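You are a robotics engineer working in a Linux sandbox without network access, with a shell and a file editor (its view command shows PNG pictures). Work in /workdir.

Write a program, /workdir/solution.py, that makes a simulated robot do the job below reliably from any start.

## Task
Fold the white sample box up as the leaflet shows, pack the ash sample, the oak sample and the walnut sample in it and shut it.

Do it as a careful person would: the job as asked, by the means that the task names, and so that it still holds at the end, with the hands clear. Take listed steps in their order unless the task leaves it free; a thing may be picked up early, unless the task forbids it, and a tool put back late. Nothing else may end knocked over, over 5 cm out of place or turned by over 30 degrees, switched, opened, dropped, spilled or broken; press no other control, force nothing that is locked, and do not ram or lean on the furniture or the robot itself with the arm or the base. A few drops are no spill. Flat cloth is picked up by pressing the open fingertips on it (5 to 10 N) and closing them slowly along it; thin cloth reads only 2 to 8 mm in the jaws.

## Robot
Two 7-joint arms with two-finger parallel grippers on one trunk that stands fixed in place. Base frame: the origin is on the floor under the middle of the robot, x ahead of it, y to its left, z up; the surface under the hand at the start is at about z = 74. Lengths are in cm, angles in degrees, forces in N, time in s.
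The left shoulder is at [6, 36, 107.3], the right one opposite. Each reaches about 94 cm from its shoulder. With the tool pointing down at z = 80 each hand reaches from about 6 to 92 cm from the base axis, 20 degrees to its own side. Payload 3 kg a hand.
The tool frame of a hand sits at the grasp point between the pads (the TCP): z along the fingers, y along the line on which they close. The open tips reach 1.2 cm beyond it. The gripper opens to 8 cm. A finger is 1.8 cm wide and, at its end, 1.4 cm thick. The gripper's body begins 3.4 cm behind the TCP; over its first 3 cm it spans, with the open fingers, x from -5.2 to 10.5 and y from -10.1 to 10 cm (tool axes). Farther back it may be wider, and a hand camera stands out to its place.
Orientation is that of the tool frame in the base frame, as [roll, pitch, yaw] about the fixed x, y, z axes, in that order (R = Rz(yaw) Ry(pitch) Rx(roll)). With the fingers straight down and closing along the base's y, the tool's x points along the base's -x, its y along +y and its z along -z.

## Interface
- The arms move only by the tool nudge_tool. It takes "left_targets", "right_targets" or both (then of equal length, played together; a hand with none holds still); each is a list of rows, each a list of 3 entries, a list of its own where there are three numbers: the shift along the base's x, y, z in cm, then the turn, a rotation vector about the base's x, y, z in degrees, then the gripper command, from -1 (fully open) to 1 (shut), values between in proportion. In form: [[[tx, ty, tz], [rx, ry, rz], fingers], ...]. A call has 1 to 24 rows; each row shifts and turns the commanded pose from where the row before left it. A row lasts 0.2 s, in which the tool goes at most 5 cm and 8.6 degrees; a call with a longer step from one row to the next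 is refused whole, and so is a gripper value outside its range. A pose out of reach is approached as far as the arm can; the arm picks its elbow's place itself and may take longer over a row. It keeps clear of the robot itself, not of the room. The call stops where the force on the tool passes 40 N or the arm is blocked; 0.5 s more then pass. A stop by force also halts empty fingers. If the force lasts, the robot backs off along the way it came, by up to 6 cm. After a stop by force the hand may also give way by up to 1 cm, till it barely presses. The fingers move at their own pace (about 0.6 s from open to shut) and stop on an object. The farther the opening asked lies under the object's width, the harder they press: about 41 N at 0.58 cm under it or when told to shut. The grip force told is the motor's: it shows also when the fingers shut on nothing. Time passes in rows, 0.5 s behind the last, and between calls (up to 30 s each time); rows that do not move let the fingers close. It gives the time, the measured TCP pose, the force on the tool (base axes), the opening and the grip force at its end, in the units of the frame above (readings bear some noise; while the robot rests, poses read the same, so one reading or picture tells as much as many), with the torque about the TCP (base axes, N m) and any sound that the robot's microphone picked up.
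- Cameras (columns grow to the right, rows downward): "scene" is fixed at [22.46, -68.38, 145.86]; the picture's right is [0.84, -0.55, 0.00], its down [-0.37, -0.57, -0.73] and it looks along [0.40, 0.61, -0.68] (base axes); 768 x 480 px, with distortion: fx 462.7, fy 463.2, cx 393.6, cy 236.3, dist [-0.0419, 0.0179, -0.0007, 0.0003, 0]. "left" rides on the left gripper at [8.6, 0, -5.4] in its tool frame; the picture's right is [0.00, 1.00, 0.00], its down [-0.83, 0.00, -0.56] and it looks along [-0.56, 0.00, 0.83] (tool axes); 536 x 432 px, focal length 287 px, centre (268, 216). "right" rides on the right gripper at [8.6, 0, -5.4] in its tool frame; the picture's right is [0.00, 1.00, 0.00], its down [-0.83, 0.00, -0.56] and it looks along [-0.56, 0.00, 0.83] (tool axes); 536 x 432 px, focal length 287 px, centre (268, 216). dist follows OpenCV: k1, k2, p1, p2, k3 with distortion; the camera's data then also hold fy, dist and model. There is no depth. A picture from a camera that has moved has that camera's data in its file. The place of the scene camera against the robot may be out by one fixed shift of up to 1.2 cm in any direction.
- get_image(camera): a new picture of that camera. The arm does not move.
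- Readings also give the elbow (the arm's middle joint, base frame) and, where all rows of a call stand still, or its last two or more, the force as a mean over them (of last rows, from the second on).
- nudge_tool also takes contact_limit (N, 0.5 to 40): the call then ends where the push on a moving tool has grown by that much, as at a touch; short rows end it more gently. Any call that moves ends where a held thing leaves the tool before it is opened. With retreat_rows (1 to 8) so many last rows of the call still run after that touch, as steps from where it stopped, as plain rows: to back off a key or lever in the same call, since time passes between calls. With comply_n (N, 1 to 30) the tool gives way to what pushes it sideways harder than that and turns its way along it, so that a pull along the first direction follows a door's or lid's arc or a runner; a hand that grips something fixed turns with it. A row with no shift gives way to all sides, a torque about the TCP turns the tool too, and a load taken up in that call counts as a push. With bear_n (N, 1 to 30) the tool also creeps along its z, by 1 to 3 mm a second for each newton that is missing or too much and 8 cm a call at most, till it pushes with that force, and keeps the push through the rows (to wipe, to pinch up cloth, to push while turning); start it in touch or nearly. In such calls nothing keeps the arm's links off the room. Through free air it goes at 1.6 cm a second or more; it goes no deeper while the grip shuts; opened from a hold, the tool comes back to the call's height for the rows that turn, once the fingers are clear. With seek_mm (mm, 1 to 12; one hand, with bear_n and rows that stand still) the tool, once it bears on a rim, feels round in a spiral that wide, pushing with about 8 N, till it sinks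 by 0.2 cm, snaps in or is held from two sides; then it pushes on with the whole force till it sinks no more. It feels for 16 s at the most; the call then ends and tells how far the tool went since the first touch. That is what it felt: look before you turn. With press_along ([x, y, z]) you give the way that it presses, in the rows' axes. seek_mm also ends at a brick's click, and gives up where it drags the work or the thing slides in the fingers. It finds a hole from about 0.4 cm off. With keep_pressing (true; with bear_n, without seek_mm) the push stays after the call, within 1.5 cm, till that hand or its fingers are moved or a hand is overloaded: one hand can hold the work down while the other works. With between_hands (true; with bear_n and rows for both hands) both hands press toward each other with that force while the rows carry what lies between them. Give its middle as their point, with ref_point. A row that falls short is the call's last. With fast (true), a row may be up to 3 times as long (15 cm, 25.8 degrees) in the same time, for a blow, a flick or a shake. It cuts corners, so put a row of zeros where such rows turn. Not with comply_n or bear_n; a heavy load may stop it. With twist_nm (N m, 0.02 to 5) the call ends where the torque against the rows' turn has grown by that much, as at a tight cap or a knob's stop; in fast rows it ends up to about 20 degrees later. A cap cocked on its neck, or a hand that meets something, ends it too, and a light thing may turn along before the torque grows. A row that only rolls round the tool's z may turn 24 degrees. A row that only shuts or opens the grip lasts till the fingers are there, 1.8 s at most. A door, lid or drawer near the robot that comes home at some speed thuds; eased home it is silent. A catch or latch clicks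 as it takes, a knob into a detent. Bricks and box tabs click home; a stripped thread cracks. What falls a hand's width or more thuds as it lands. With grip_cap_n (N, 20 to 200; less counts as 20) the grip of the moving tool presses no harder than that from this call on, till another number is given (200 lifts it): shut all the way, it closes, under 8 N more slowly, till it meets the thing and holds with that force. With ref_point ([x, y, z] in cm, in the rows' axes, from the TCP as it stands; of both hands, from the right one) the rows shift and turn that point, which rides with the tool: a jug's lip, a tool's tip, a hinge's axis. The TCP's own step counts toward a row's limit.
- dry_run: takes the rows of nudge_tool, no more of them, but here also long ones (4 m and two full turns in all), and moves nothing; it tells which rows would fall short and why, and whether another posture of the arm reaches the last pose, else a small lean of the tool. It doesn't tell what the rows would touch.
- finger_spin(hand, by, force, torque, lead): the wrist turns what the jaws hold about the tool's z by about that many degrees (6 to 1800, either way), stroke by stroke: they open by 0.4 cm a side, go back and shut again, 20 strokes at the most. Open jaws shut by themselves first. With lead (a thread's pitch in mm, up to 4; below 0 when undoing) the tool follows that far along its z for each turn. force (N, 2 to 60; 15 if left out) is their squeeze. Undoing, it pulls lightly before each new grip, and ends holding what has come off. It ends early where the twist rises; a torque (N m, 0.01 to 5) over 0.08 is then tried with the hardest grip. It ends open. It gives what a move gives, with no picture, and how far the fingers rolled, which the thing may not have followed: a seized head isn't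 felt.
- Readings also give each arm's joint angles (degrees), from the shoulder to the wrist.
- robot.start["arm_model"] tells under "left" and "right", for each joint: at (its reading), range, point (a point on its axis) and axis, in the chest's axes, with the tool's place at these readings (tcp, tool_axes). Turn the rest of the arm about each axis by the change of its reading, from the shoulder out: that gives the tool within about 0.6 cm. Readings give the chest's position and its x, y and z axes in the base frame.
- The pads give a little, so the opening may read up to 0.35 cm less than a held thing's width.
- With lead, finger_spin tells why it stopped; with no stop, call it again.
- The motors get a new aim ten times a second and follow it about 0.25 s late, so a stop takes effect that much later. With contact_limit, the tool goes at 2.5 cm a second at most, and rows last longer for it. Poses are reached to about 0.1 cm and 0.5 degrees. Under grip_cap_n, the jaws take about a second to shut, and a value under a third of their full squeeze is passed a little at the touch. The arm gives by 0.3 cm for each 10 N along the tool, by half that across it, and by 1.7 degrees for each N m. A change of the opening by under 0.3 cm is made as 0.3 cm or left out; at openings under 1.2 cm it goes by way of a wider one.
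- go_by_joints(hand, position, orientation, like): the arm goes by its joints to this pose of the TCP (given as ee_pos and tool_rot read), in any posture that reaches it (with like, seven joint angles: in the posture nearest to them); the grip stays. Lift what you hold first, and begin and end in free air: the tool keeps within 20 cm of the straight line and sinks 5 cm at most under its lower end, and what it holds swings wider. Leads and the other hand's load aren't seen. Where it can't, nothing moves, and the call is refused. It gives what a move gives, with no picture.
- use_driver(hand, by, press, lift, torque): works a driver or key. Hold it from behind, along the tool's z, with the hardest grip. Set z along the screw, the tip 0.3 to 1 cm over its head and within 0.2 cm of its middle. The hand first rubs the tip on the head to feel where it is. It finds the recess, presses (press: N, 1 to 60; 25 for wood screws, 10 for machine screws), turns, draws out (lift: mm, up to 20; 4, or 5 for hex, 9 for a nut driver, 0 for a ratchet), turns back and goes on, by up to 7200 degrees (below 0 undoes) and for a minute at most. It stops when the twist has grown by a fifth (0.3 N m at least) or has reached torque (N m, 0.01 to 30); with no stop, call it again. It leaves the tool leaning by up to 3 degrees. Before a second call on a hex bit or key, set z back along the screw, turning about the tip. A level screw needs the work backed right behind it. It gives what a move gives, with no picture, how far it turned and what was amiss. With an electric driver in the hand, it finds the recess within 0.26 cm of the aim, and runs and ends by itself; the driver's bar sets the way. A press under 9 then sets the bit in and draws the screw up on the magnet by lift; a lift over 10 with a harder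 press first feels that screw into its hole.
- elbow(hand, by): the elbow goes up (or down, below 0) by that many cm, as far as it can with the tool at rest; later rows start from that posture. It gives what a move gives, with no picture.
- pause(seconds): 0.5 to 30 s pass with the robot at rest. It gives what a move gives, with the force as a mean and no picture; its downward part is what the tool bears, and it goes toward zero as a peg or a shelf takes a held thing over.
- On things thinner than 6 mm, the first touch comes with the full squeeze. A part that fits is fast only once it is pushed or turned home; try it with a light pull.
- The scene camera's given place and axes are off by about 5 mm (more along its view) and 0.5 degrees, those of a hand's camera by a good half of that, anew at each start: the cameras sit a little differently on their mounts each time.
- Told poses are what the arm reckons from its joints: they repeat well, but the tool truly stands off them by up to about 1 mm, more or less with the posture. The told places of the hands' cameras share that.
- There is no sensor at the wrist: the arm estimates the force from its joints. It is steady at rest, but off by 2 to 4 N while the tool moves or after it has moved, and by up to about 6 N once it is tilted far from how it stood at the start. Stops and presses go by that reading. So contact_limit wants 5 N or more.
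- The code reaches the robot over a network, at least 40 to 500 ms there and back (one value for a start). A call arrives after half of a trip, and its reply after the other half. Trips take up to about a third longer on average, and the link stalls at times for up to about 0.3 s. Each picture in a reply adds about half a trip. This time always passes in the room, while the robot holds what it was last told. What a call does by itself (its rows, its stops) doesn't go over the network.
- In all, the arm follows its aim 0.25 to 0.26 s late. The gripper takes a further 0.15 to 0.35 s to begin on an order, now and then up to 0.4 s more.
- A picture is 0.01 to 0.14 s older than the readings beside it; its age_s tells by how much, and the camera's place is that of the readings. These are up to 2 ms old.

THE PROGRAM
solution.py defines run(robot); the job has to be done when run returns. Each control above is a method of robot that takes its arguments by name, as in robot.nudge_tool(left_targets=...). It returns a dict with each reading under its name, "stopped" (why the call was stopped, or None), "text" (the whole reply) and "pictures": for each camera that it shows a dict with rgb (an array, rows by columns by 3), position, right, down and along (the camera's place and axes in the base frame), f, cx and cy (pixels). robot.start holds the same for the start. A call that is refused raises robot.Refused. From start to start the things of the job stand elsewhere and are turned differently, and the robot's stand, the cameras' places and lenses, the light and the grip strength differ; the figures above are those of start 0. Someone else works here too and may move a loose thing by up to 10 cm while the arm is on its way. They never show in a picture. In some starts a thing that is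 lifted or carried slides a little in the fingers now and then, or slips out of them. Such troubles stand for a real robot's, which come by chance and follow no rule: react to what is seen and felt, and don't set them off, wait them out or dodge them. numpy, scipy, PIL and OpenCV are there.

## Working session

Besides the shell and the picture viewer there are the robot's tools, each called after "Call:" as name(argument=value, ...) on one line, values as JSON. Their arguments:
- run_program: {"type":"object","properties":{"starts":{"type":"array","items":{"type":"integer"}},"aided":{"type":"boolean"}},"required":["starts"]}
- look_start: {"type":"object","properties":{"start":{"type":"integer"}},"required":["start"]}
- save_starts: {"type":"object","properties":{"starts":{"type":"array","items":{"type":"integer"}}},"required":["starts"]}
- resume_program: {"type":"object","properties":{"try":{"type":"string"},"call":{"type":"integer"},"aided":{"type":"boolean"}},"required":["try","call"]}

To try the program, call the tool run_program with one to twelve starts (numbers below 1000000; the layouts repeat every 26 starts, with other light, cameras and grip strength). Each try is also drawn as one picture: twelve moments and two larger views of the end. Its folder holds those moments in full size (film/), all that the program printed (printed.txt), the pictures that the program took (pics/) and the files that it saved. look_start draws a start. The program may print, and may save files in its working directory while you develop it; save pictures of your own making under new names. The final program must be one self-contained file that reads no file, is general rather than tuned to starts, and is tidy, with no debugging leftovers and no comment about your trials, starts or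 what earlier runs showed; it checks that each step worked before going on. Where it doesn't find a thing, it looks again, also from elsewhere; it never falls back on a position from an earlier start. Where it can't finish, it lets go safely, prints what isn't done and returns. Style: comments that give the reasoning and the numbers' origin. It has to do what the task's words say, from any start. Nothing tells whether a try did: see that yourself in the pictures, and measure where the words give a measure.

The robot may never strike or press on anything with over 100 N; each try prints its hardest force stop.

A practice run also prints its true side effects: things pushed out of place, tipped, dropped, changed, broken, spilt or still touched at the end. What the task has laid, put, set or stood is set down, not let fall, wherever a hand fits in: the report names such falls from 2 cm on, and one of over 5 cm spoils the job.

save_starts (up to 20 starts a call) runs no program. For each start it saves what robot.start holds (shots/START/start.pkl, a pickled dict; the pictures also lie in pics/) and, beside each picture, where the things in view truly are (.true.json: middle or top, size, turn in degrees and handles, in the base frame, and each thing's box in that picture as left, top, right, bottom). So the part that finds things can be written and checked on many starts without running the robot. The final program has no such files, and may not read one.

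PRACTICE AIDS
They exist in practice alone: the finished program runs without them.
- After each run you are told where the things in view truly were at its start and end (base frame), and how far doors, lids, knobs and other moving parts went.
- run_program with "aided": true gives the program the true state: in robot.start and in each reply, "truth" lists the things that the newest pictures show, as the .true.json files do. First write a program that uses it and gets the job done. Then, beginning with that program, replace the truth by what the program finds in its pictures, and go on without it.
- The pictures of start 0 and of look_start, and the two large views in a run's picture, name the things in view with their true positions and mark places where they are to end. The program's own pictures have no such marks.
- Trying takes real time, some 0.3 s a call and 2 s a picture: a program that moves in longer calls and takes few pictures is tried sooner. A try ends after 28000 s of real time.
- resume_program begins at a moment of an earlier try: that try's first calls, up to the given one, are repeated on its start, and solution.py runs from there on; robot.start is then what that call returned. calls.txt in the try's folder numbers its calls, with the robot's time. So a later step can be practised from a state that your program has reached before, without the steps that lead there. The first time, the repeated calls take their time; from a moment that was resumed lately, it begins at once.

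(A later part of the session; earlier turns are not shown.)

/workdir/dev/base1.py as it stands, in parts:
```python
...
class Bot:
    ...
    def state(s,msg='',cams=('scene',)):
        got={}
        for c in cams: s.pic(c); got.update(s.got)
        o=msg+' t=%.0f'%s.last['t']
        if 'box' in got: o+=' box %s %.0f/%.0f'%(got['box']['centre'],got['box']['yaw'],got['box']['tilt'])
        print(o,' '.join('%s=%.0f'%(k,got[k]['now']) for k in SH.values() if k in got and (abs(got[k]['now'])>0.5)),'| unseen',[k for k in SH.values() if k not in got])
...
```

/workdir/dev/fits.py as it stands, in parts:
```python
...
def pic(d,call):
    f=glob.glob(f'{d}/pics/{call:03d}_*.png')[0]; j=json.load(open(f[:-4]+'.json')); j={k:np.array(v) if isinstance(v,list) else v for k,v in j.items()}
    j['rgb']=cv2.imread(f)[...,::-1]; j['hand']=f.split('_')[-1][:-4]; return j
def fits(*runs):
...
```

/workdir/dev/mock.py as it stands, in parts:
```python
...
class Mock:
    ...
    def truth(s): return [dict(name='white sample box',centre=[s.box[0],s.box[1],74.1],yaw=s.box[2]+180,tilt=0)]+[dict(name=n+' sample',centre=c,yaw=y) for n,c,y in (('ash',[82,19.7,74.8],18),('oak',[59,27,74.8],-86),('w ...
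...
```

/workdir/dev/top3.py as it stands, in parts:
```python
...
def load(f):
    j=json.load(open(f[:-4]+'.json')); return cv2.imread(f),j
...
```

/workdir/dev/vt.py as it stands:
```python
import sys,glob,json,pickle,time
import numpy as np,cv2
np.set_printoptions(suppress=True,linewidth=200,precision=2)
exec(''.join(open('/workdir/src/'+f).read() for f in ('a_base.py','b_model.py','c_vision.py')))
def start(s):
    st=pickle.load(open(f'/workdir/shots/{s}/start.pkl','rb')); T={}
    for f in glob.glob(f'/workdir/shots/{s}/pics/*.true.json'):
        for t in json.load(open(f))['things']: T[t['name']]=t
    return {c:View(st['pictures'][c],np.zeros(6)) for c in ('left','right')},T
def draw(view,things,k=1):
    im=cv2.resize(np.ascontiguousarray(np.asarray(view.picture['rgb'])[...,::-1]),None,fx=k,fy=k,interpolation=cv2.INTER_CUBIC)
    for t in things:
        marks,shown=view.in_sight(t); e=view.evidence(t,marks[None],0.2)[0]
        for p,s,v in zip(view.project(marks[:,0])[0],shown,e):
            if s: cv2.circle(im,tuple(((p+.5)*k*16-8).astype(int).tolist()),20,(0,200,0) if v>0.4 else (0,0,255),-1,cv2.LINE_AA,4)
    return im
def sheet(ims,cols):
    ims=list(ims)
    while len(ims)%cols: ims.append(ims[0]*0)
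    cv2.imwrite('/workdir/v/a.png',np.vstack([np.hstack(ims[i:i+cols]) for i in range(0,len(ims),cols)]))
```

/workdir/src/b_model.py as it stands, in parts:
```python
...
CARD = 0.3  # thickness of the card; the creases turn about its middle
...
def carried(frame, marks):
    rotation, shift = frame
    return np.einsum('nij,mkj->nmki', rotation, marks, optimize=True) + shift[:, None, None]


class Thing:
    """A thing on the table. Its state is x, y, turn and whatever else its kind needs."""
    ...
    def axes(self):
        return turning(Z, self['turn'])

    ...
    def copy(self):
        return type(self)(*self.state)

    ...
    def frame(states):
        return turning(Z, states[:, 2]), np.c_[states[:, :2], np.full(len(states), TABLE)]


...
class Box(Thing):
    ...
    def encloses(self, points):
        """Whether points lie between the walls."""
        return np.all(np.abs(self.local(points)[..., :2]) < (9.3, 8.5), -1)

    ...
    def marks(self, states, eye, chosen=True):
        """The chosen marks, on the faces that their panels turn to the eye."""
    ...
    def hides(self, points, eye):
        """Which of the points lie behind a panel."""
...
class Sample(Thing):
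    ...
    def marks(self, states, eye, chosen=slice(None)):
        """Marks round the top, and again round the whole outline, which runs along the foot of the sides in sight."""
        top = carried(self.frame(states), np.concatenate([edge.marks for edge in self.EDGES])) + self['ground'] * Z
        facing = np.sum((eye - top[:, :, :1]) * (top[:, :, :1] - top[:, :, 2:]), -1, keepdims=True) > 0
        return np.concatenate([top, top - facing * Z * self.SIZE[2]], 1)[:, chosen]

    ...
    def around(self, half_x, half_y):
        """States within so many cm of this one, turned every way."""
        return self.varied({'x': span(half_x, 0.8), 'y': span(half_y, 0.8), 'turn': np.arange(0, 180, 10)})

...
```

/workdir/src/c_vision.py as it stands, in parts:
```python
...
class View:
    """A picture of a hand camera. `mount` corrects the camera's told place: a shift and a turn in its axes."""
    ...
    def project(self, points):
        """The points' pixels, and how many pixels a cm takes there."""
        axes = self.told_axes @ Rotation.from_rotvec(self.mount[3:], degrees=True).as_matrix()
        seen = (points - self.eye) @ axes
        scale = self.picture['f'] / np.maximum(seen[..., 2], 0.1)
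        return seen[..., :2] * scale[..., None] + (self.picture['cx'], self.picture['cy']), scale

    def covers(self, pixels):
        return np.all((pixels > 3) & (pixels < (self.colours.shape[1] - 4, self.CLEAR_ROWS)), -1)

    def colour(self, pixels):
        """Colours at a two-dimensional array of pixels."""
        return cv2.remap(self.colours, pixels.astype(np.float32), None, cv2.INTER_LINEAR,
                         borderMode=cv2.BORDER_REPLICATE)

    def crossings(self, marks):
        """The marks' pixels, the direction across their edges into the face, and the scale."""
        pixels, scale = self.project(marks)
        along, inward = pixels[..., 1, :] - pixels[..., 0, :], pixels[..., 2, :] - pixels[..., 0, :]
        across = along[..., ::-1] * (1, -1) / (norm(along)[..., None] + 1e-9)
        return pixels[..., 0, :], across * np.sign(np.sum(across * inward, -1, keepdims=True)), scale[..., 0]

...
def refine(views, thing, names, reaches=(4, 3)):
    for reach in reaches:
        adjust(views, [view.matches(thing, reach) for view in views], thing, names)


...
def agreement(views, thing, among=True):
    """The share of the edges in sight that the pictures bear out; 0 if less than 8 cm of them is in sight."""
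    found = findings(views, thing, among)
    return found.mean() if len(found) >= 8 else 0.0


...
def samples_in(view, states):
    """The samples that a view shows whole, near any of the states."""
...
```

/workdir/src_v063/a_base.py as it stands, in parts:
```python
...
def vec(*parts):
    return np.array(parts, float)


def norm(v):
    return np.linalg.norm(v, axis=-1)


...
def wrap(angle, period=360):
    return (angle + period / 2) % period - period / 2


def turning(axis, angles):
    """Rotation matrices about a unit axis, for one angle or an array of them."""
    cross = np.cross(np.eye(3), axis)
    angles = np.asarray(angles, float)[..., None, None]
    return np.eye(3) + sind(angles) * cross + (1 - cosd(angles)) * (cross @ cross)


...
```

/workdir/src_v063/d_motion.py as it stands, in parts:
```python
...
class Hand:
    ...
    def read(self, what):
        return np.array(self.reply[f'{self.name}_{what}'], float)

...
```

```bash
cd /workdir && for d in runs/065_*; do echo == $d; grep -vE "##" $d/trace.txt | sed 's/cpu.*//' | cut -c1-200; python3 - <<EOF
import pickle,numpy as np
S=pickle.load(open('$d/state.pkl','rb'))['states']
print('survey mounts',[np.round(S['clear_table'][h][0],2) for h in ('left','right')])
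EOF
done
```

```text
== runs/065_start1
[21 27s] box [ 66.3  -1.2 -47.2] [ 66.2  -1.2 -47. ] edge 38.8 obstacles 4572 [ 85.8 -65. ] [99. 15.]
[26 40s] samples [45.9 33.8 96.1] fit 1.00 a err [-0.2 -0.3  0.1]; [ 53.3  22.2 162.8] fit 0.97 o err [-0.2 -0.2 -0.2] 
[29 44s] samples [82.9 23.8 80.2] fit 1.00 w err [-0.3 -0.2  0.2] 
[32 49s] samples [ 53.3  22.2 162.8] fit 1.00 o err [-0.2 -0.2 -0.2] 
[34 53s]   ! clear_table>move_one>bring>pick:1064 stopped in row 8 (left hand): changed by as much as was asked; the commanded pose now lies on the row's line, as far along as the tool got
[39 59s] samples [45.9 33.9 96.2] fit 1.00 a err [-0.2 -0.2  0.2]; [ 47.   20.  167.6] fit 1.00 o err [-0.2 -0.1  0.6] 
[42 63s] samples [83.  23.8 80.3] fit 1.00 w err [-0.2 -0.2  0.3] 
[45 68s] samples [ 47.   20.  167.6] fit 1.00 o err [-0.2 -0.1  0.6] 
[58 86s] samples [45.9 33.9 96.3] fit 1.00 a err [-0.2 -0.2  0.3]; [56.1 22.9 -0.1] fit 1.00 o err [-0.3 -0.1 -0.1] 
[61 91s] samples [82.9 23.8 80. ] fit 1.00 w err [-0.3 -0.2 -0. ] 
[64 97s] samples [83.1 24.  80.7] fit 0.93 w err [-0.1 -0.   0.7] 
[77 118s] samples [45.9 33.9 96.2] fit 1.00 a err [-0.2 -0.2  0.2]; [56.2 22.9 -0. ] fit 1.00 o err [-0.2 -0.1 -0. ]; [67.5 25.3 89.9] fit 1.00 w err [-0.3 -0.2 -0.1] 
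[83 126s] fit ok ag 0.98 [ 66.4  -1.1 -47.1] err [ 0.16  0.08 -0.05]  
[101 167s] fit ok ag 1.00 [ 58.4  -7.9 -22.5] err [0.03 0.   0.06]  
[118 200s] fit ok ag 1.00 [52.5 -7.  -7.2] err [0.04 0.1  0.08]  
[129 219s] fit ok ag 1.00 [57.1 -7.3 -6. ] err [ 0.07  0.01 -0.02]  
[140 237s] fit ok ag 1.00 [57.1 -3.4 -3.1] err [ 0.09  0.05 -0.02]  
[156 265s] fit ok ag 1.00 [56.3 -3.5 -1.1] err [ 0.04  0.08 -0.1 ]  
[174 290s] box [56.3 -3.6 -1. ] [56.3 -3.6 -1. ] mounts [-0.17  0.01 -0.18 -0.05  0.01 -0.08] [ 0.46 -0.03 -0.02 -0.25  0.06 -0.32]
survey mounts [array([-0.24, -0.06, -0.2 , -0.05,  0.13, -0.11]), array([ 0.15,  0.23,  0.04,  0.04,  0.39, -0.05])]
== runs/065_start24
[21 32s] box [ 61.1 -23.8 -27.5] [ 61.1 -23.8 -27.4] edge 43.9 obstacles 5327 [ 82.1 -65. ] [99.7  7.4]
[26 47s] samples [69.9  3.1 42.5] fit 1.00 a err [ 0.1  0.1 -0.5]; [53.4 10.8 94.5] fit 0.98 o err [ 0.2  0.1 -0.5] 
[29 52s] samples [69.9  3.1 42.5] fit 1.00 a err [ 0.1  0.1 -0.5]; [85.5 11.9 30.1] fit 1.00 w err [0.2 0.  0.1] 
[32 57s] samples [53.4 10.7 94.3] fit 1.00 o err [ 0.2 -0.  -0.7] 
[44 79s] samples [50.  25.8 90.2] fit 1.00 o err [0.1 0.2 0.2]; [69.9  3.  42.6] fit 1.00 a err [ 0.1  0.  -0.4] 
[47 84s] samples [69.9  3.1 42.5] fit 1.00 a err [ 0.1  0.1 -0.5]; [85.5 11.9 30. ] fit 1.00 w err [0.2 0.  0. ] 
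[50 91s] samples [69.8  3.1 42.4] fit 1.00 a err [ 0.   0.1 -0.6] 
[63 116s] samples [50.  25.8 90.3] fit 1.00 o err [0.1 0.2 0.3]; [58.8 25.6 89.6] fit 1.00 a err [ 0.2  0.1 -0.4] 
[66 122s] samples [85.5 12.  30. ] fit 1.00 w err [0.2 0.1 0. ] 
[76 146s] samples [50.  25.8 90.1] fit 1.00 o err [0.1 0.2 0.1]; [58.8 25.6 89.7] fit 1.00 a err [ 0.2  0.1 -0.3] 
[79 151s] samples [77.8 14.1 29.8] fit 1.00 w err [ 0.2  0.  -0.2] 
[82 156s] samples [77.7 13.9 23. ] fit 0.90 w err [ 0.1 -0.2 -7. ] 
[95 181s] samples [50.  25.8 90.3] fit 1.00 o err [0.1 0.2 0.3]; [58.8 25.6 89.7] fit 1.00 a err [ 0.2  0.1 -0.3]; [67.1 25.8 88.1] fit 1.00 w err [ 0.2  0.2 -0.9] 
[100 190s] fit ok ag 0.99 [ 61.1 -23.8 -27.4] err [-0.    0.01 -0.  ]  
[112 218s] fit ok ag 0.99 [ 64.8 -10.  -15.3] err [-0.01  0.06  0.07]  
[123 244s] fit ok ag 0.99 [ 56.1  -7.7 -16. ] err [ 0.02  0.1  -0.03]  
[139 279s] fit ok ag 0.99 [51.9 -7.3 -4.2] err [ 0.02  0.06 -0.12]  
[150 299s] fit ok ag 1.00 [54.8 -7.  -1.4] err [-0.01  0.12  0.05]  
[161 320s] fit ok ag 1.00 [55.3 -4.1 -2.2] err [-0.02  0.1   0.09]  
[179 349s] box [55.4 -4.  -2.3] [55.3 -4.2 -2.3] mounts [ 0.31  0.36 -0.17  0.42  0.05  0.3 ] [-0.06  0.19  0.16 -0.21  0.35  0.22]
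survey mounts [array([ 0.31,  0.43, -0.23,  0.39, -0.01,  0.41]), array([-0.  ,  0.3 ,  0.14, -0.  ,  0.33,  0.07])]
== runs/065_start28
[21 28s] box [ 61.4 -12.9 -17.6] [ 61.4 -13.2 -18.2] edge 43.6 obstacles 3071 [ 86.6 -65. ] [99.8 21. ]
[26 41s] samples [ 53.5  20.4 124.5] fit 1.00 a err [-0.2  0.3  0.5]; [ 69.4  25.  107.4] fit 1.00 o err [-0.3  0.3  0.4] 
[29 46s] samples [ 69.5  24.9 107.7] fit 1.00 o err [-0.2  0.2  0.7]; [78.4  9.1 55.9] fit 0.97 w err [-0.1  0.3 -0.1] 
[32 51s] samples [ 53.5  20.4 124.6] fit 1.00 a err [-0.2  0.3  0.6] 
[44 70s] samples [49.5 25.5 90.2] fit 1.00 a err [-0.1  0.3  0.2]; [ 69.4  25.1 107.4] fit 1.00 o err [-0.3  0.4  0.4] 
[47 75s] samples [ 69.5  25.  107.7] fit 1.00 o err [-0.2  0.3  0.7]; [78.4  9.1 55.6] fit 0.93 w err [-0.1  0.3 -0.4] 
[50 82s] samples [ 78.3   9.  236.4] fit 0.93 w err [-0.2  0.2  0.4] 
[63 104s] samples [49.5 25.5 90.2] fit 1.00 a err [-0.1  0.3  0.2]; [ 69.5  25.1 107.3] fit 1.00 o err [-0.2  0.4  0.3]; [57.5 25.8 89.4] fit 1.00 w err [-0.2  0.3 -0.6] 
[69 113s] fit ok ag 0.99 [ 61.5 -12.9 -17.7] err [0.07 0.3  0.49]  
[80 140s] fit ok ag 0.99 [ 54.1 -12.   -3.2] err [0.   0.28 0.39]  
[91 163s] fit ok ag 0.99 [54.7 -3.8 -3.3] err [-0.03  0.22  0.39]  
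[107 190s] fit ok ag 1.00 [54.4 -4.7 -1. ] err [-0.    0.23  0.49]  
[125 216s] box [54.3 -4.8 -1.1] [54.4 -4.9 -1.5] mounts [ 0.39  0.65  0.75  0.52 -0.34 -0.35] [ 0.26  0.33 -0.89  0.17  0.18 -0.13]
survey mounts [array([ 0.1 ,  0.39,  0.65,  0.18,  0.02, -0.12]), array([ 0.56,  0.25, -0.9 , -0.02,  0.04, -0.27])]
== runs/065_start3
[11 19s] REFUSED go_by_joints survey>go>swing:766 it found no way there; nothing moved
[20 34s] box [ 62.6 -18.9   1.9] [ 62.6 -19.1   1.3] edge 48.7 obstacles 2916 [ 84.5 -35.4] [99.7  9.8]
[25 51s] samples [60.   8.3 53.2] fit 1.00 a err [-0.1  0.1  0.2]; [59.2 18.1  4.9] fit 1.00 o err [-0.2  0.2 -0.1]; [ 75.7  13.5 106.1] fit 0.97 w err [-0.3  0.7  0.1] 
[28 56s] samples [59.3 18.1  5. ] fit 0.98 o err [-0.1  0.2 -0. ] 
[40 81s] samples [54.6 26.5 90.4] fit 1.00 o err [-0.1  0.2  0.4]; [60.   8.3 53.2] fit 1.00 a err [-0.1  0.1  0.2]; [ 75.9  13.  106.3] fit 1.00 w err [-0.1  0.2  0.3] 
[43 89s] samples [59.9  8.3 53.2] fit 1.00 a err [-0.2  0.1  0.2] 
[56 114s] samples [54.6 26.5 90.2] fit 1.00 o err [-0.1  0.2  0.2]; [62.7 26.5 90.2] fit 1.00 a err [-0.2  0.1  0.2]; [ 75.7  13.5 106.1] fit 0.97 w err [-0.3  0.7  0.1] 
[59 121s] samples [ 75.2  13.3 278.6] fit 0.93 w err [-0.8  0.5 -7.4] 
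[72 147s] samples [54.5 26.5 90.3] fit 1.00 o err [-0.2  0.2  0.3]; [62.7 26.5 90. ] fit 1.00 a err [-0.2  0.1  0. ]; [71.5 26.  89.2] fit 1.00 w err [-0.2  0.2 -0.8] 
[78 157s] fit ok ag 1.00 [ 62.6 -18.9   1.8] err [-0.04  0.23  0.48]  
[90 188s] fit ok ag 1.00 [62.2 -3.8  1.2] err [-0.03  0.2   0.43]  
[101 215s] fit ok ag 1.00 [59.6 -3.6 -1.6] err [-0.03  0.16  0.32]  
[119 248s] box [59.5 -3.7 -1.8] [59.6 -3.8 -1.9] mounts [ 0.31  0.7  -0.64  0.15 -0.06 -0.03] [ 0.01 -0.03 -0.31  0.47  0.1   0.11]
survey mounts [array([ 0.21,  0.49, -0.76, -0.09,  0.02,  0.17]), array([ 0.31, -0.02, -0.27,  0.39, -0.08, -0.13])]
```

```bash
cd /workdir && cat > dev/picks.py <<'EOF'
"""picks.py : refit the sample pictures of aided runs and compare with truth. exec-able: data(kind)"""
exec(open('/workdir/dev/fits.py').read())
import multiprocessing as mp
def data(d,kinds):
    L=pickle.load(open(d+'/log.pkl','rb')); S=pickle.load(open(d+'/state.pkl','rb'))['states']; o=[]
    files=sorted((x for x in glob.glob(d+'/pics/*left.json') if 'true' not in x),key=lambda x:int(x.split('/')[-1].split('_')[0]))[1:]
    im=[l for l in L if l['call']=='get_image' and l['kw']['camera']=='left']
    ref=S.get('fold_sides') or S['end']
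    for l,f in zip(im,files):
        if not l['tag'].split('>')[-2].startswith(kinds): continue
        n=int(f.split('/')[-1].split('_')[0]); T=[t for t in l['r'].get('truth') or [] if t['name'].endswith(' sample')]
        o.append((d[-11:],n,View(pic(d,n),np.array(ref['left'][0])),T,vec(*l['r']['left_ee_pos'])))
    return o
def one(d):
    cv2.setNumThreads(1); o=[]; rng=np.random.default_rng(1)
    for run,n,v,T,p in data(d,('pick',)):
        t=min(T,key=lambda t:norm(p[:2]-t['centre'][:2]),default=None)
        if t is None or norm(p[:2]-t['centre'][:2])>1.5: continue
        for k in range(3):
            s=Sample(*(vec(*t['centre'][:2],t['yaw'])+rng.normal(size=3)*(0.3,0.3,0.7)),t['centre'][2]-74.85 if t['centre'][2]>75 else 0)
            seen=[new for new in samples_in(v,s.around(1.6,1.6)) if abs(wrap(new['turn']-s['turn'],180))<10 and norm(new.centre-s.centre)<2.5]
            if not seen: o.append((run,n,t['name'][0],0,9,9,99)); continue
            e=seen[0]; l=(e.state[:2]-t['centre'][:2])@turning(Z,t['yaw'])[:2,:2]; o.append((run,n,t['name'][0],e.fit,*l,wrap(e['turn']-t['yaw'],180)))
    return o
if __name__=='__main__':
    O=sum(mp.Pool(2).map(one,sorted(d for r in ('053','054','055','056','057','058','065') for d in glob.glob('/workdir/runs/'+r+'*')),1),[])
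    E=np.abs([o[4:] for o in O]); print(len(O),'p50',np.percentile(E,50,0),'p95',np.percentile(E,95,0),'p99',np.percentile(E,99,0))
    B=[o for o in O if abs(o[4])>0.8 or abs(o[5])>0.45 or abs(o[6])>2.5]; print(len(B))
    for o in B[:25]: print(*o[:3],'%.2f %.1f %.1f %.1f'%o[3:])
EOF
time python3 dev/picks.py
```

```text
multiprocessing.pool.RemoteTraceback: 
"""
Traceback (most recent call last):
  File "/workdir/dev/picks.py", line 16, in one
    for run,n,v,T,p in data(d,('pick',)):
                       ~~~~^^^^^^^^^^^^^
  File "/workdir/dev/picks.py", line 12, in data
    o.append((d[-11:],n,View(pic(d,n),np.array(ref['left'][0])),T,vec(*l['r']['left_ee_pos'])))
                                                                       ~~~~~~^^^^^^^^^^^^^^^
KeyError: 'left_ee_pos'
"""

The above exception was the direct cause of the following exception:

Traceback (most recent call last):
  File "/workdir/dev/picks.py", line 26, in <module>
    O=sum(mp.Pool(2).map(one,sorted(d for r in ('053','054','055','056','057','058','065') for d in glob.glob('/workdir/runs/'+r+'*')),1),[])
          ~~~~~~~~~~~~~~^^^^^^^^^^^^^^^^^^^^^^^^^^^^^^^^^^^^^^^^^^^^^^^^^^^^^^^^^^^^^^^^^^^^^^^^^^^^^^^^^^^^^^^^^^^^^^^^^^^^^^^^^^^^^^^^^
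KeyError: 'left_ee_pos'

real	0m1.893s
user	0m3.122s
sys	0m0.291s
```

```bash
cd /workdir && python3 - <<'EOF'
s=open('dev/picks.py').read()
s=s.replace("im=[l for l in L if","for a,b in zip(L,L[1:]): b['p']=a['r'].get('left_ee_pos')\n    im=[l for l in L if").replace("vec(*l['r']['left_ee_pos'])","vec(*l['p'])")
open('dev/picks.py','w').write(s)
EOF
time python3 dev/picks.py
```

```text
510 p50 [0.09 0.1  0.29] p95 [0.26 0.37 1.52] p99 [0.5  0.73 6.52]
29
/053_start3 71 w 0.93 -0.2 -0.6 -5.6
/053_start3 71 w 0.93 -0.1 -0.6 -4.8
/053_start3 71 w 0.97 -0.5 -0.6 -7.6
/054_start5 55 w 0.97 -0.1 -0.5 0.4
/054_start5 55 w 1.00 -0.1 -0.6 -0.1
/054_start5 55 w 0.97 -0.1 -0.5 0.2
/054_start5 100 w 0.90 -0.2 -0.9 -8.5
/054_start6 94 w 0.97 0.2 -0.5 -2.9
/054_start6 94 w 0.97 0.2 -0.5 -3.0
/055_start9 80 w 1.00 -0.8 0.2 4.2
/055_start9 80 w 1.00 -0.9 0.2 4.4
/055_start9 80 w 1.00 -0.9 0.2 4.5
056_start12 93 w 0.90 -0.4 0.7 6.3
056_start12 93 w 0.90 -0.4 0.7 6.3
056_start13 80 w 0.93 -0.1 0.7 4.1
056_start13 80 w 0.93 -0.1 0.8 4.8
056_start13 80 w 0.97 -0.1 0.7 4.3
056_start15 46 w 0.95 -0.3 -0.4 -6.4
056_start15 46 w 0.92 -0.3 -0.5 -4.9
056_start15 46 w 0.97 0.2 0.5 5.7
057_start16 46 w 0.87 0.1 -0.7 -2.7
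057_start17 90 w 0.93 0.2 -0.7 -6.5
058_start23 29 w 0.97 0.1 -0.7 -4.5
058_start24 98 w 0.93 0.1 -0.6 -2.1
058_start24 98 w 0.90 0.1 -0.6 -0.7
real	0m28.191s
user	0m54.644s
sys	0m0.451s
```

```bash
cd /workdir && cat > /tmp/a.py <<'EOF'
exec(open('/workdir/dev/picks.py').read().split("if __name__")[0])
ims=[]
for run,nn in (('053_start3',71),('054_start5',100),('055_start9',80),('056_start13',80)):
    for r,n,v,T,p in data('/workdir/runs/'+run,('pick',)):
        if n!=nn: continue
        t=min(T,key=lambda t:norm(p[:2]-t['centre'][:2])); s=Sample(*t['centre'][:2],t['yaw'])
        seen=samples_in(v,Sample(*s.state[:3]+(0.2,-0.2,0.3)).around(1.6,1.6)); s2=s.copy(); refine([v],s2,Thing.NAMES); print(agreement([v],s),agreement([v],s2),s2.state-s.state,seen[0].fit,seen[0].state-s.state)
        ims+=[draw(v,[s2],2)[60:560,380:700],draw(v,seen[:1],2)[60:560,380:700]]
sheet(ims,4)
EOF
python3 /tmp/a.py
```

```text
0.9333333333333333 0.9333333333333333 [ 0.13 -0.02  0.92  0.  ] 1.0 [-0.8   0.35 -8.2   0.  ]
0.9 0.8666666666666667 [ 0.12 -0.05  0.36  0.  ] 0.9 [ 0.92 -0.04 -8.54  0.  ]
1.0 1.0 [-0.03  0.08 -0.04  0.  ] 0.9666666666666667 [-0.01  0.08  0.49  0.  ]
0.7 0.8333333333333334 [-0.07 -0.31 -0.37  0.  ] 0.9666666666666667 [-0.1  -0.73  4.17  0.  ]
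```

View /workdir/v/a.png

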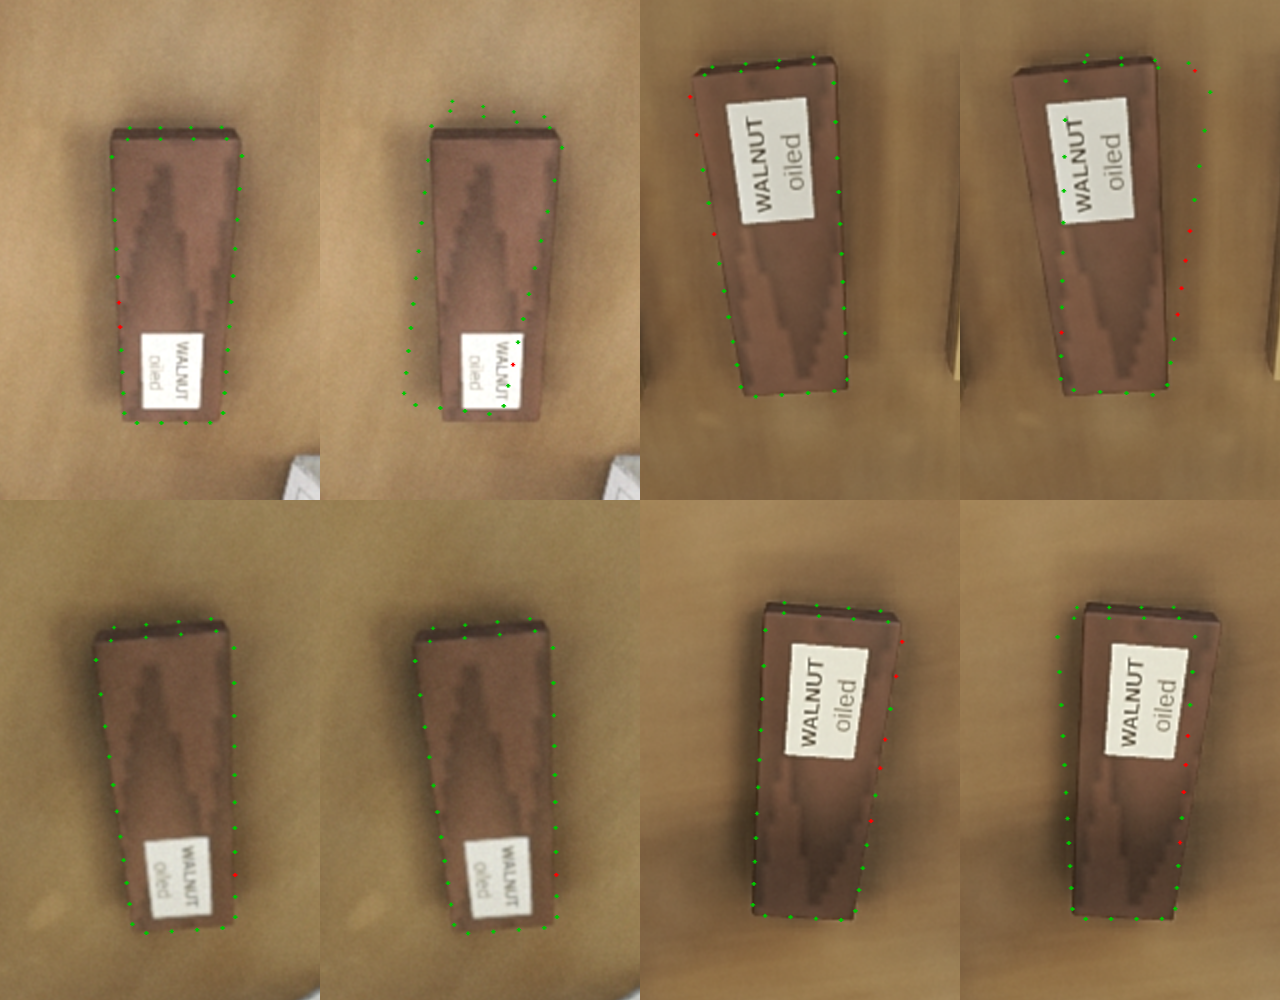

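```bash
cd /workdir && cat > /tmp/a.py <<'EOF'
exec(open('/workdir/dev/picks.py').read().split("if __name__")[0])
# colour steps across true edges, by wood
import collections
A=collections.defaultdict(list)
for d in sorted(d for r in ('053','054','055','056','057','058') for d in glob.glob('/workdir/runs/'+r+'*')):
    for r,n,v,T,p in data(d,('pick',)):
        t=min(T,key=lambda t:norm(p[:2]-t['centre'][:2]),default=None)
        if t is None or norm(p[:2]-t['centre'][:2])>1.5: continue
        s=Sample(*t['centre'][:2],t['yaw']); m=s.marks(s.state[None],v.eye)[0,30:]
        px,ac,sc=v.crossings(m); c=lambda o:v.colour((px+ac*(o*sc)[:,None])[None])[0]
        for k,st in (('edge',c(0.35)-c(-0.35)),('out',c(-0.45)-c(-0.95)),('in',c(0.9)-c(0.4))):
            A[t['name'][0],k].append(np.c_[st.mean(1),st[:,0]-st[:,1],st[:,2]-st[:,1]])
for k in sorted(A):
    a=np.concatenate(A[k]); print(k,'lum',np.percentile(a[:,0],(5,25,50,75,95)),'r-g',np.percentile(a[:,1],(5,25,50,75,95)),'b-g',np.percentile(a[:,2],(5,25,50,75,95)))
EOF
python3 /tmp/a.py
```

```text
('a', 'edge') lum [0.34 0.54 0.62 0.69 0.83] r-g [-0.19 -0.16 -0.15 -0.13 -0.09] b-g [0.07 0.12 0.15 0.17 0.21]
('a', 'in') lum [-0.04 -0.01  0.01  0.05  0.17] r-g [-0.05 -0.02 -0.    0.    0.01] b-g [-0.02 -0.01  0.01  0.04  0.12]
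('a', 'out') lum [-0.18 -0.1  -0.06 -0.04  0.  ] r-g [-0.01 -0.    0.01  0.01  0.03] b-g [-0.01  0.    0.01  0.02  0.03]
('o', 'edge') lum [0.09 0.28 0.37 0.44 0.57] r-g [-0.09 -0.07 -0.05 -0.03  0.01] b-g [-0.11 -0.07 -0.05 -0.02  0.01]
('o', 'in') lum [-0.06 -0.02  0.02  0.13  0.42] r-g [-0.15 -0.05 -0.01  0.    0.02] b-g [-0.03 -0.01  0.01  0.07  0.34]
('o', 'out') lum [-0.17 -0.1  -0.06 -0.04 -0.  ] r-g [-0.01 -0.    0.    0.01  0.02] b-g [-0.01  0.    0.01  0.02  0.03]
('w', 'edge') lum [-0.4  -0.19 -0.12 -0.04  0.1 ] r-g [0.01 0.03 0.05 0.07 0.09] b-g [0.05 0.08 0.1  0.12 0.15]
('w', 'in') lum [-0.12 -0.    0.06  0.19  0.85] r-g [-0.25 -0.04 -0.    0.01  0.04] b-g [-0.02 -0.01  0.01  0.04  0.18]
('w', 'out') lum [-0.18 -0.11 -0.07 -0.04 -0.  ] r-g [-0.01 -0.    0.01  0.01  0.02] b-g [-0.01  0.    0.01  0.02  0.03]
```

```bash
cd /workdir && cat > dev/samp.py <<'EOF'
"""samp.py LUM CHROMA : pick / far / inside pictures against truth"""
exec(open('/workdir/dev/picks.py').read().split("if __name__")[0])
if len(sys.argv)>2:
    a,b=map(float,sys.argv[1:3]); M=np.c_[np.ones(3)/3/a,vec(1,-1,0)/b,vec(0,-1,1)/b].astype(np.float32); Sample.contrast=staticmethod(lambda step: norm(step@M))
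def far(d):
    cv2.setNumThreads(1); o=[]; S=pickle.load(open(d+'/state.pkl','rb'))['states']; D=data(d,('find_samples','look_inside'))
    for run,n,v,T,p in [x for x in D if x[4][2]>100][::3]+[x for x in D if x[4][2]<100]:
        inside=p[2]<100; late=n>400; box=Box(*S['pack']['box']) if late else None
        if inside:
            st=Sample(*box.state[:2],0,CARD).around(8,7); c=carried(Thing.frame(st), np.array([[(x, y, 0) for x in (-5, 5) for y in (-1.5, 1.5)]]))
            seen=[s for s in samples_in(v,st[box.encloses(c[:,0]).all(1)]) if box.encloses(s.rim).all()]
        else: seen=[s for s in samples_in(v,Sample(S['end']['edge']+29,12).around(30,36)) if not(late and (box.encloses(s.rim).any() or box.hides(s.rim,v.eye).mean()>0.2))]
        for t in T:
            s=Sample(*t['centre'][:2],t['yaw'])
            if late and bool(box.encloses(s.centre))!=inside: continue
            e=[e for e in seen if norm(e.state[:2]-s.state[:2])<2.5]; seen=[x for x in seen if x not in e]
            if e: e=e[0]; o.append((run,n,inside,t['name'][0],e.fit,*((e.state[:2]-s.state[:2])@s.axes[:2,:2]),wrap(e['turn']-t['yaw'],180)))
            elif v.covers(v.project(s.rim+1.7*Z)[0]-(0,-4)).all() and v.covers(v.project(s.rim)[0]-(0,4)).all(): o.append((run,n,inside,t['name'][0],0,9,9,99))
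        o+=[(run,n,inside,'PHANTOM',e.fit,9,9,99) for e in seen]
    return o
if __name__=='__main__':
    ds=sorted(d for r in ('053','054','055','056','057','058','065') for d in glob.glob('/workdir/runs/'+r+'*')); P=mp.Pool(2)
    O=sum(P.map(one,ds,1),[]); E=np.abs([o[4:] for o in O]); print('pick',len(O),'p50',np.percentile(E,50,0),'p95',np.percentile(E,95,0),'p99',np.percentile(E,99,0),'minfit',np.percentile([o[3] for o in O],(0,1,5)))
    B=[o for o in O if abs(o[4])>0.8 or abs(o[5])>0.45 or abs(o[6])>2.5]; print(len(B),[(o[0],o[1],o[2],*np.round(o[3:],1).tolist()) for o in B[:6]])
    O=sum(P.map(far,ds,1),[])
    for inside in (False,True):
        Q=[o for o in O if o[2]==inside]; E=np.abs([o[5:] for o in Q if o[5]<9]); print('inside' if inside else 'far',len(Q),'p50',np.percentile(E,50,0),'p95',np.percentile(E,95,0),'p99',np.percentile(E,99,0),'fit',np.percentile([o[4] for o in Q if o[5]<9],(0,1,5)),'missed/phantom',[(o[0],o[1],o[3]) for o in Q if o[5]==9])
EOF
time python3 dev/samp.py; python3 dev/samp.py 0.4 0.12
```

```text
pick 510 p50 [0.09 0.1  0.29] p95 [0.26 0.37 1.52] p99 [0.5  0.73 6.52] minfit [0.83 0.9  0.93]
29 [('/053_start3', 71, 'w', 0.9, -0.2, -0.6, -5.6), ('/053_start3', 71, 'w', 0.9, -0.1, -0.6, -4.8), ('/053_start3', 71, 'w', 1.0, -0.5, -0.6, -7.6), ('/054_start5', 55, 'w', 1.0, -0.1, -0.5, 0.4), ('/054_start5', 55, 'w', 1.0, -0.1, -0.6, -0.1), ('/054_start5', 55, 'w', 1.0, -0.1, -0.5, 0.2)]
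pick 510 p50 [0.08 0.09 0.25] p95 [0.24 0.3  0.64] p99 [0.3  0.36 0.74] minfit [0.88 0.95 1.  ]
3 [('/054_start5', 55, 'w', 1.0, -0.1, -0.6, -0.0), ('/054_start5', 55, 'w', 1.0, -0.1, -0.6, -0.0), ('/054_start5', 55, 'w', 1.0, -0.1, -0.6, -0.0)]multiprocessing.pool.RemoteTraceback: 
"""
Traceback (most recent call last):
  File "/workdir/dev/samp.py", line 6, in far
    cv2.setNumThreads(1); o=[]; S=pickle.load(open(d+'/state.pkl','rb'))['states']; D=data(d,('find_samples','look_inside'))
                                                                                      ~~~~^^^^^^^^^^^^^^^^^^^^^^^^^^^^^^^^^^
  File "<string>", line 13, in data
TypeError: __main__.vec() argument after * must be an iterable, not NoneType
"""

The above exception was the direct cause of the following exception:

Traceback (most recent call last):
  File "/workdir/dev/samp.py", line 25, in <module>
    O=sum(P.map(far,ds,1),[])
          ~~~~~^^^^^^^^^^
TypeError: __main__.vec() argument after * must be an iterable, not NoneType

real	0m44.100s
user	1m25.545s
sys	0m0.843s
multiprocessing.pool.RemoteTraceback: 
"""
Traceback (most recent call last):
  File "/workdir/dev/samp.py", line 6, in far
    cv2.setNumThreads(1); o=[]; S=pickle.load(open(d+'/state.pkl','rb'))['states']; D=data(d,('find_samples','look_inside'))
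                                                                                      ~~~~^^^^^^^^^^^^^^^^^^^^^^^^^^^^^^^^^^
  File "<string>", line 13, in data
TypeError: __main__.vec() argument after * must be an iterable, not NoneType
"""

The above exception was the direct cause of the following exception:

Traceback (most recent call last):
  File "/workdir/dev/samp.py", line 25, in <module>
    O=sum(P.map(far,ds,1),[])
          ~~~~~^^^^^^^^^^
TypeError: __main__.vec() argument after * must be an iterable, not NoneType
```

```bash
cd /workdir && ls && wc -l src/*.py
```

```text
__pycache__
dev
pics
runs
shots
solution.py
src
src_v049
src_v058
src_v063
start0
v
   64 src/a_base.py
  231 src/b_model.py
  318 src/c_vision.py
  172 src/d_motion.py
  798 src/e_job.py
   12 src/mk.py
 1595 total
```

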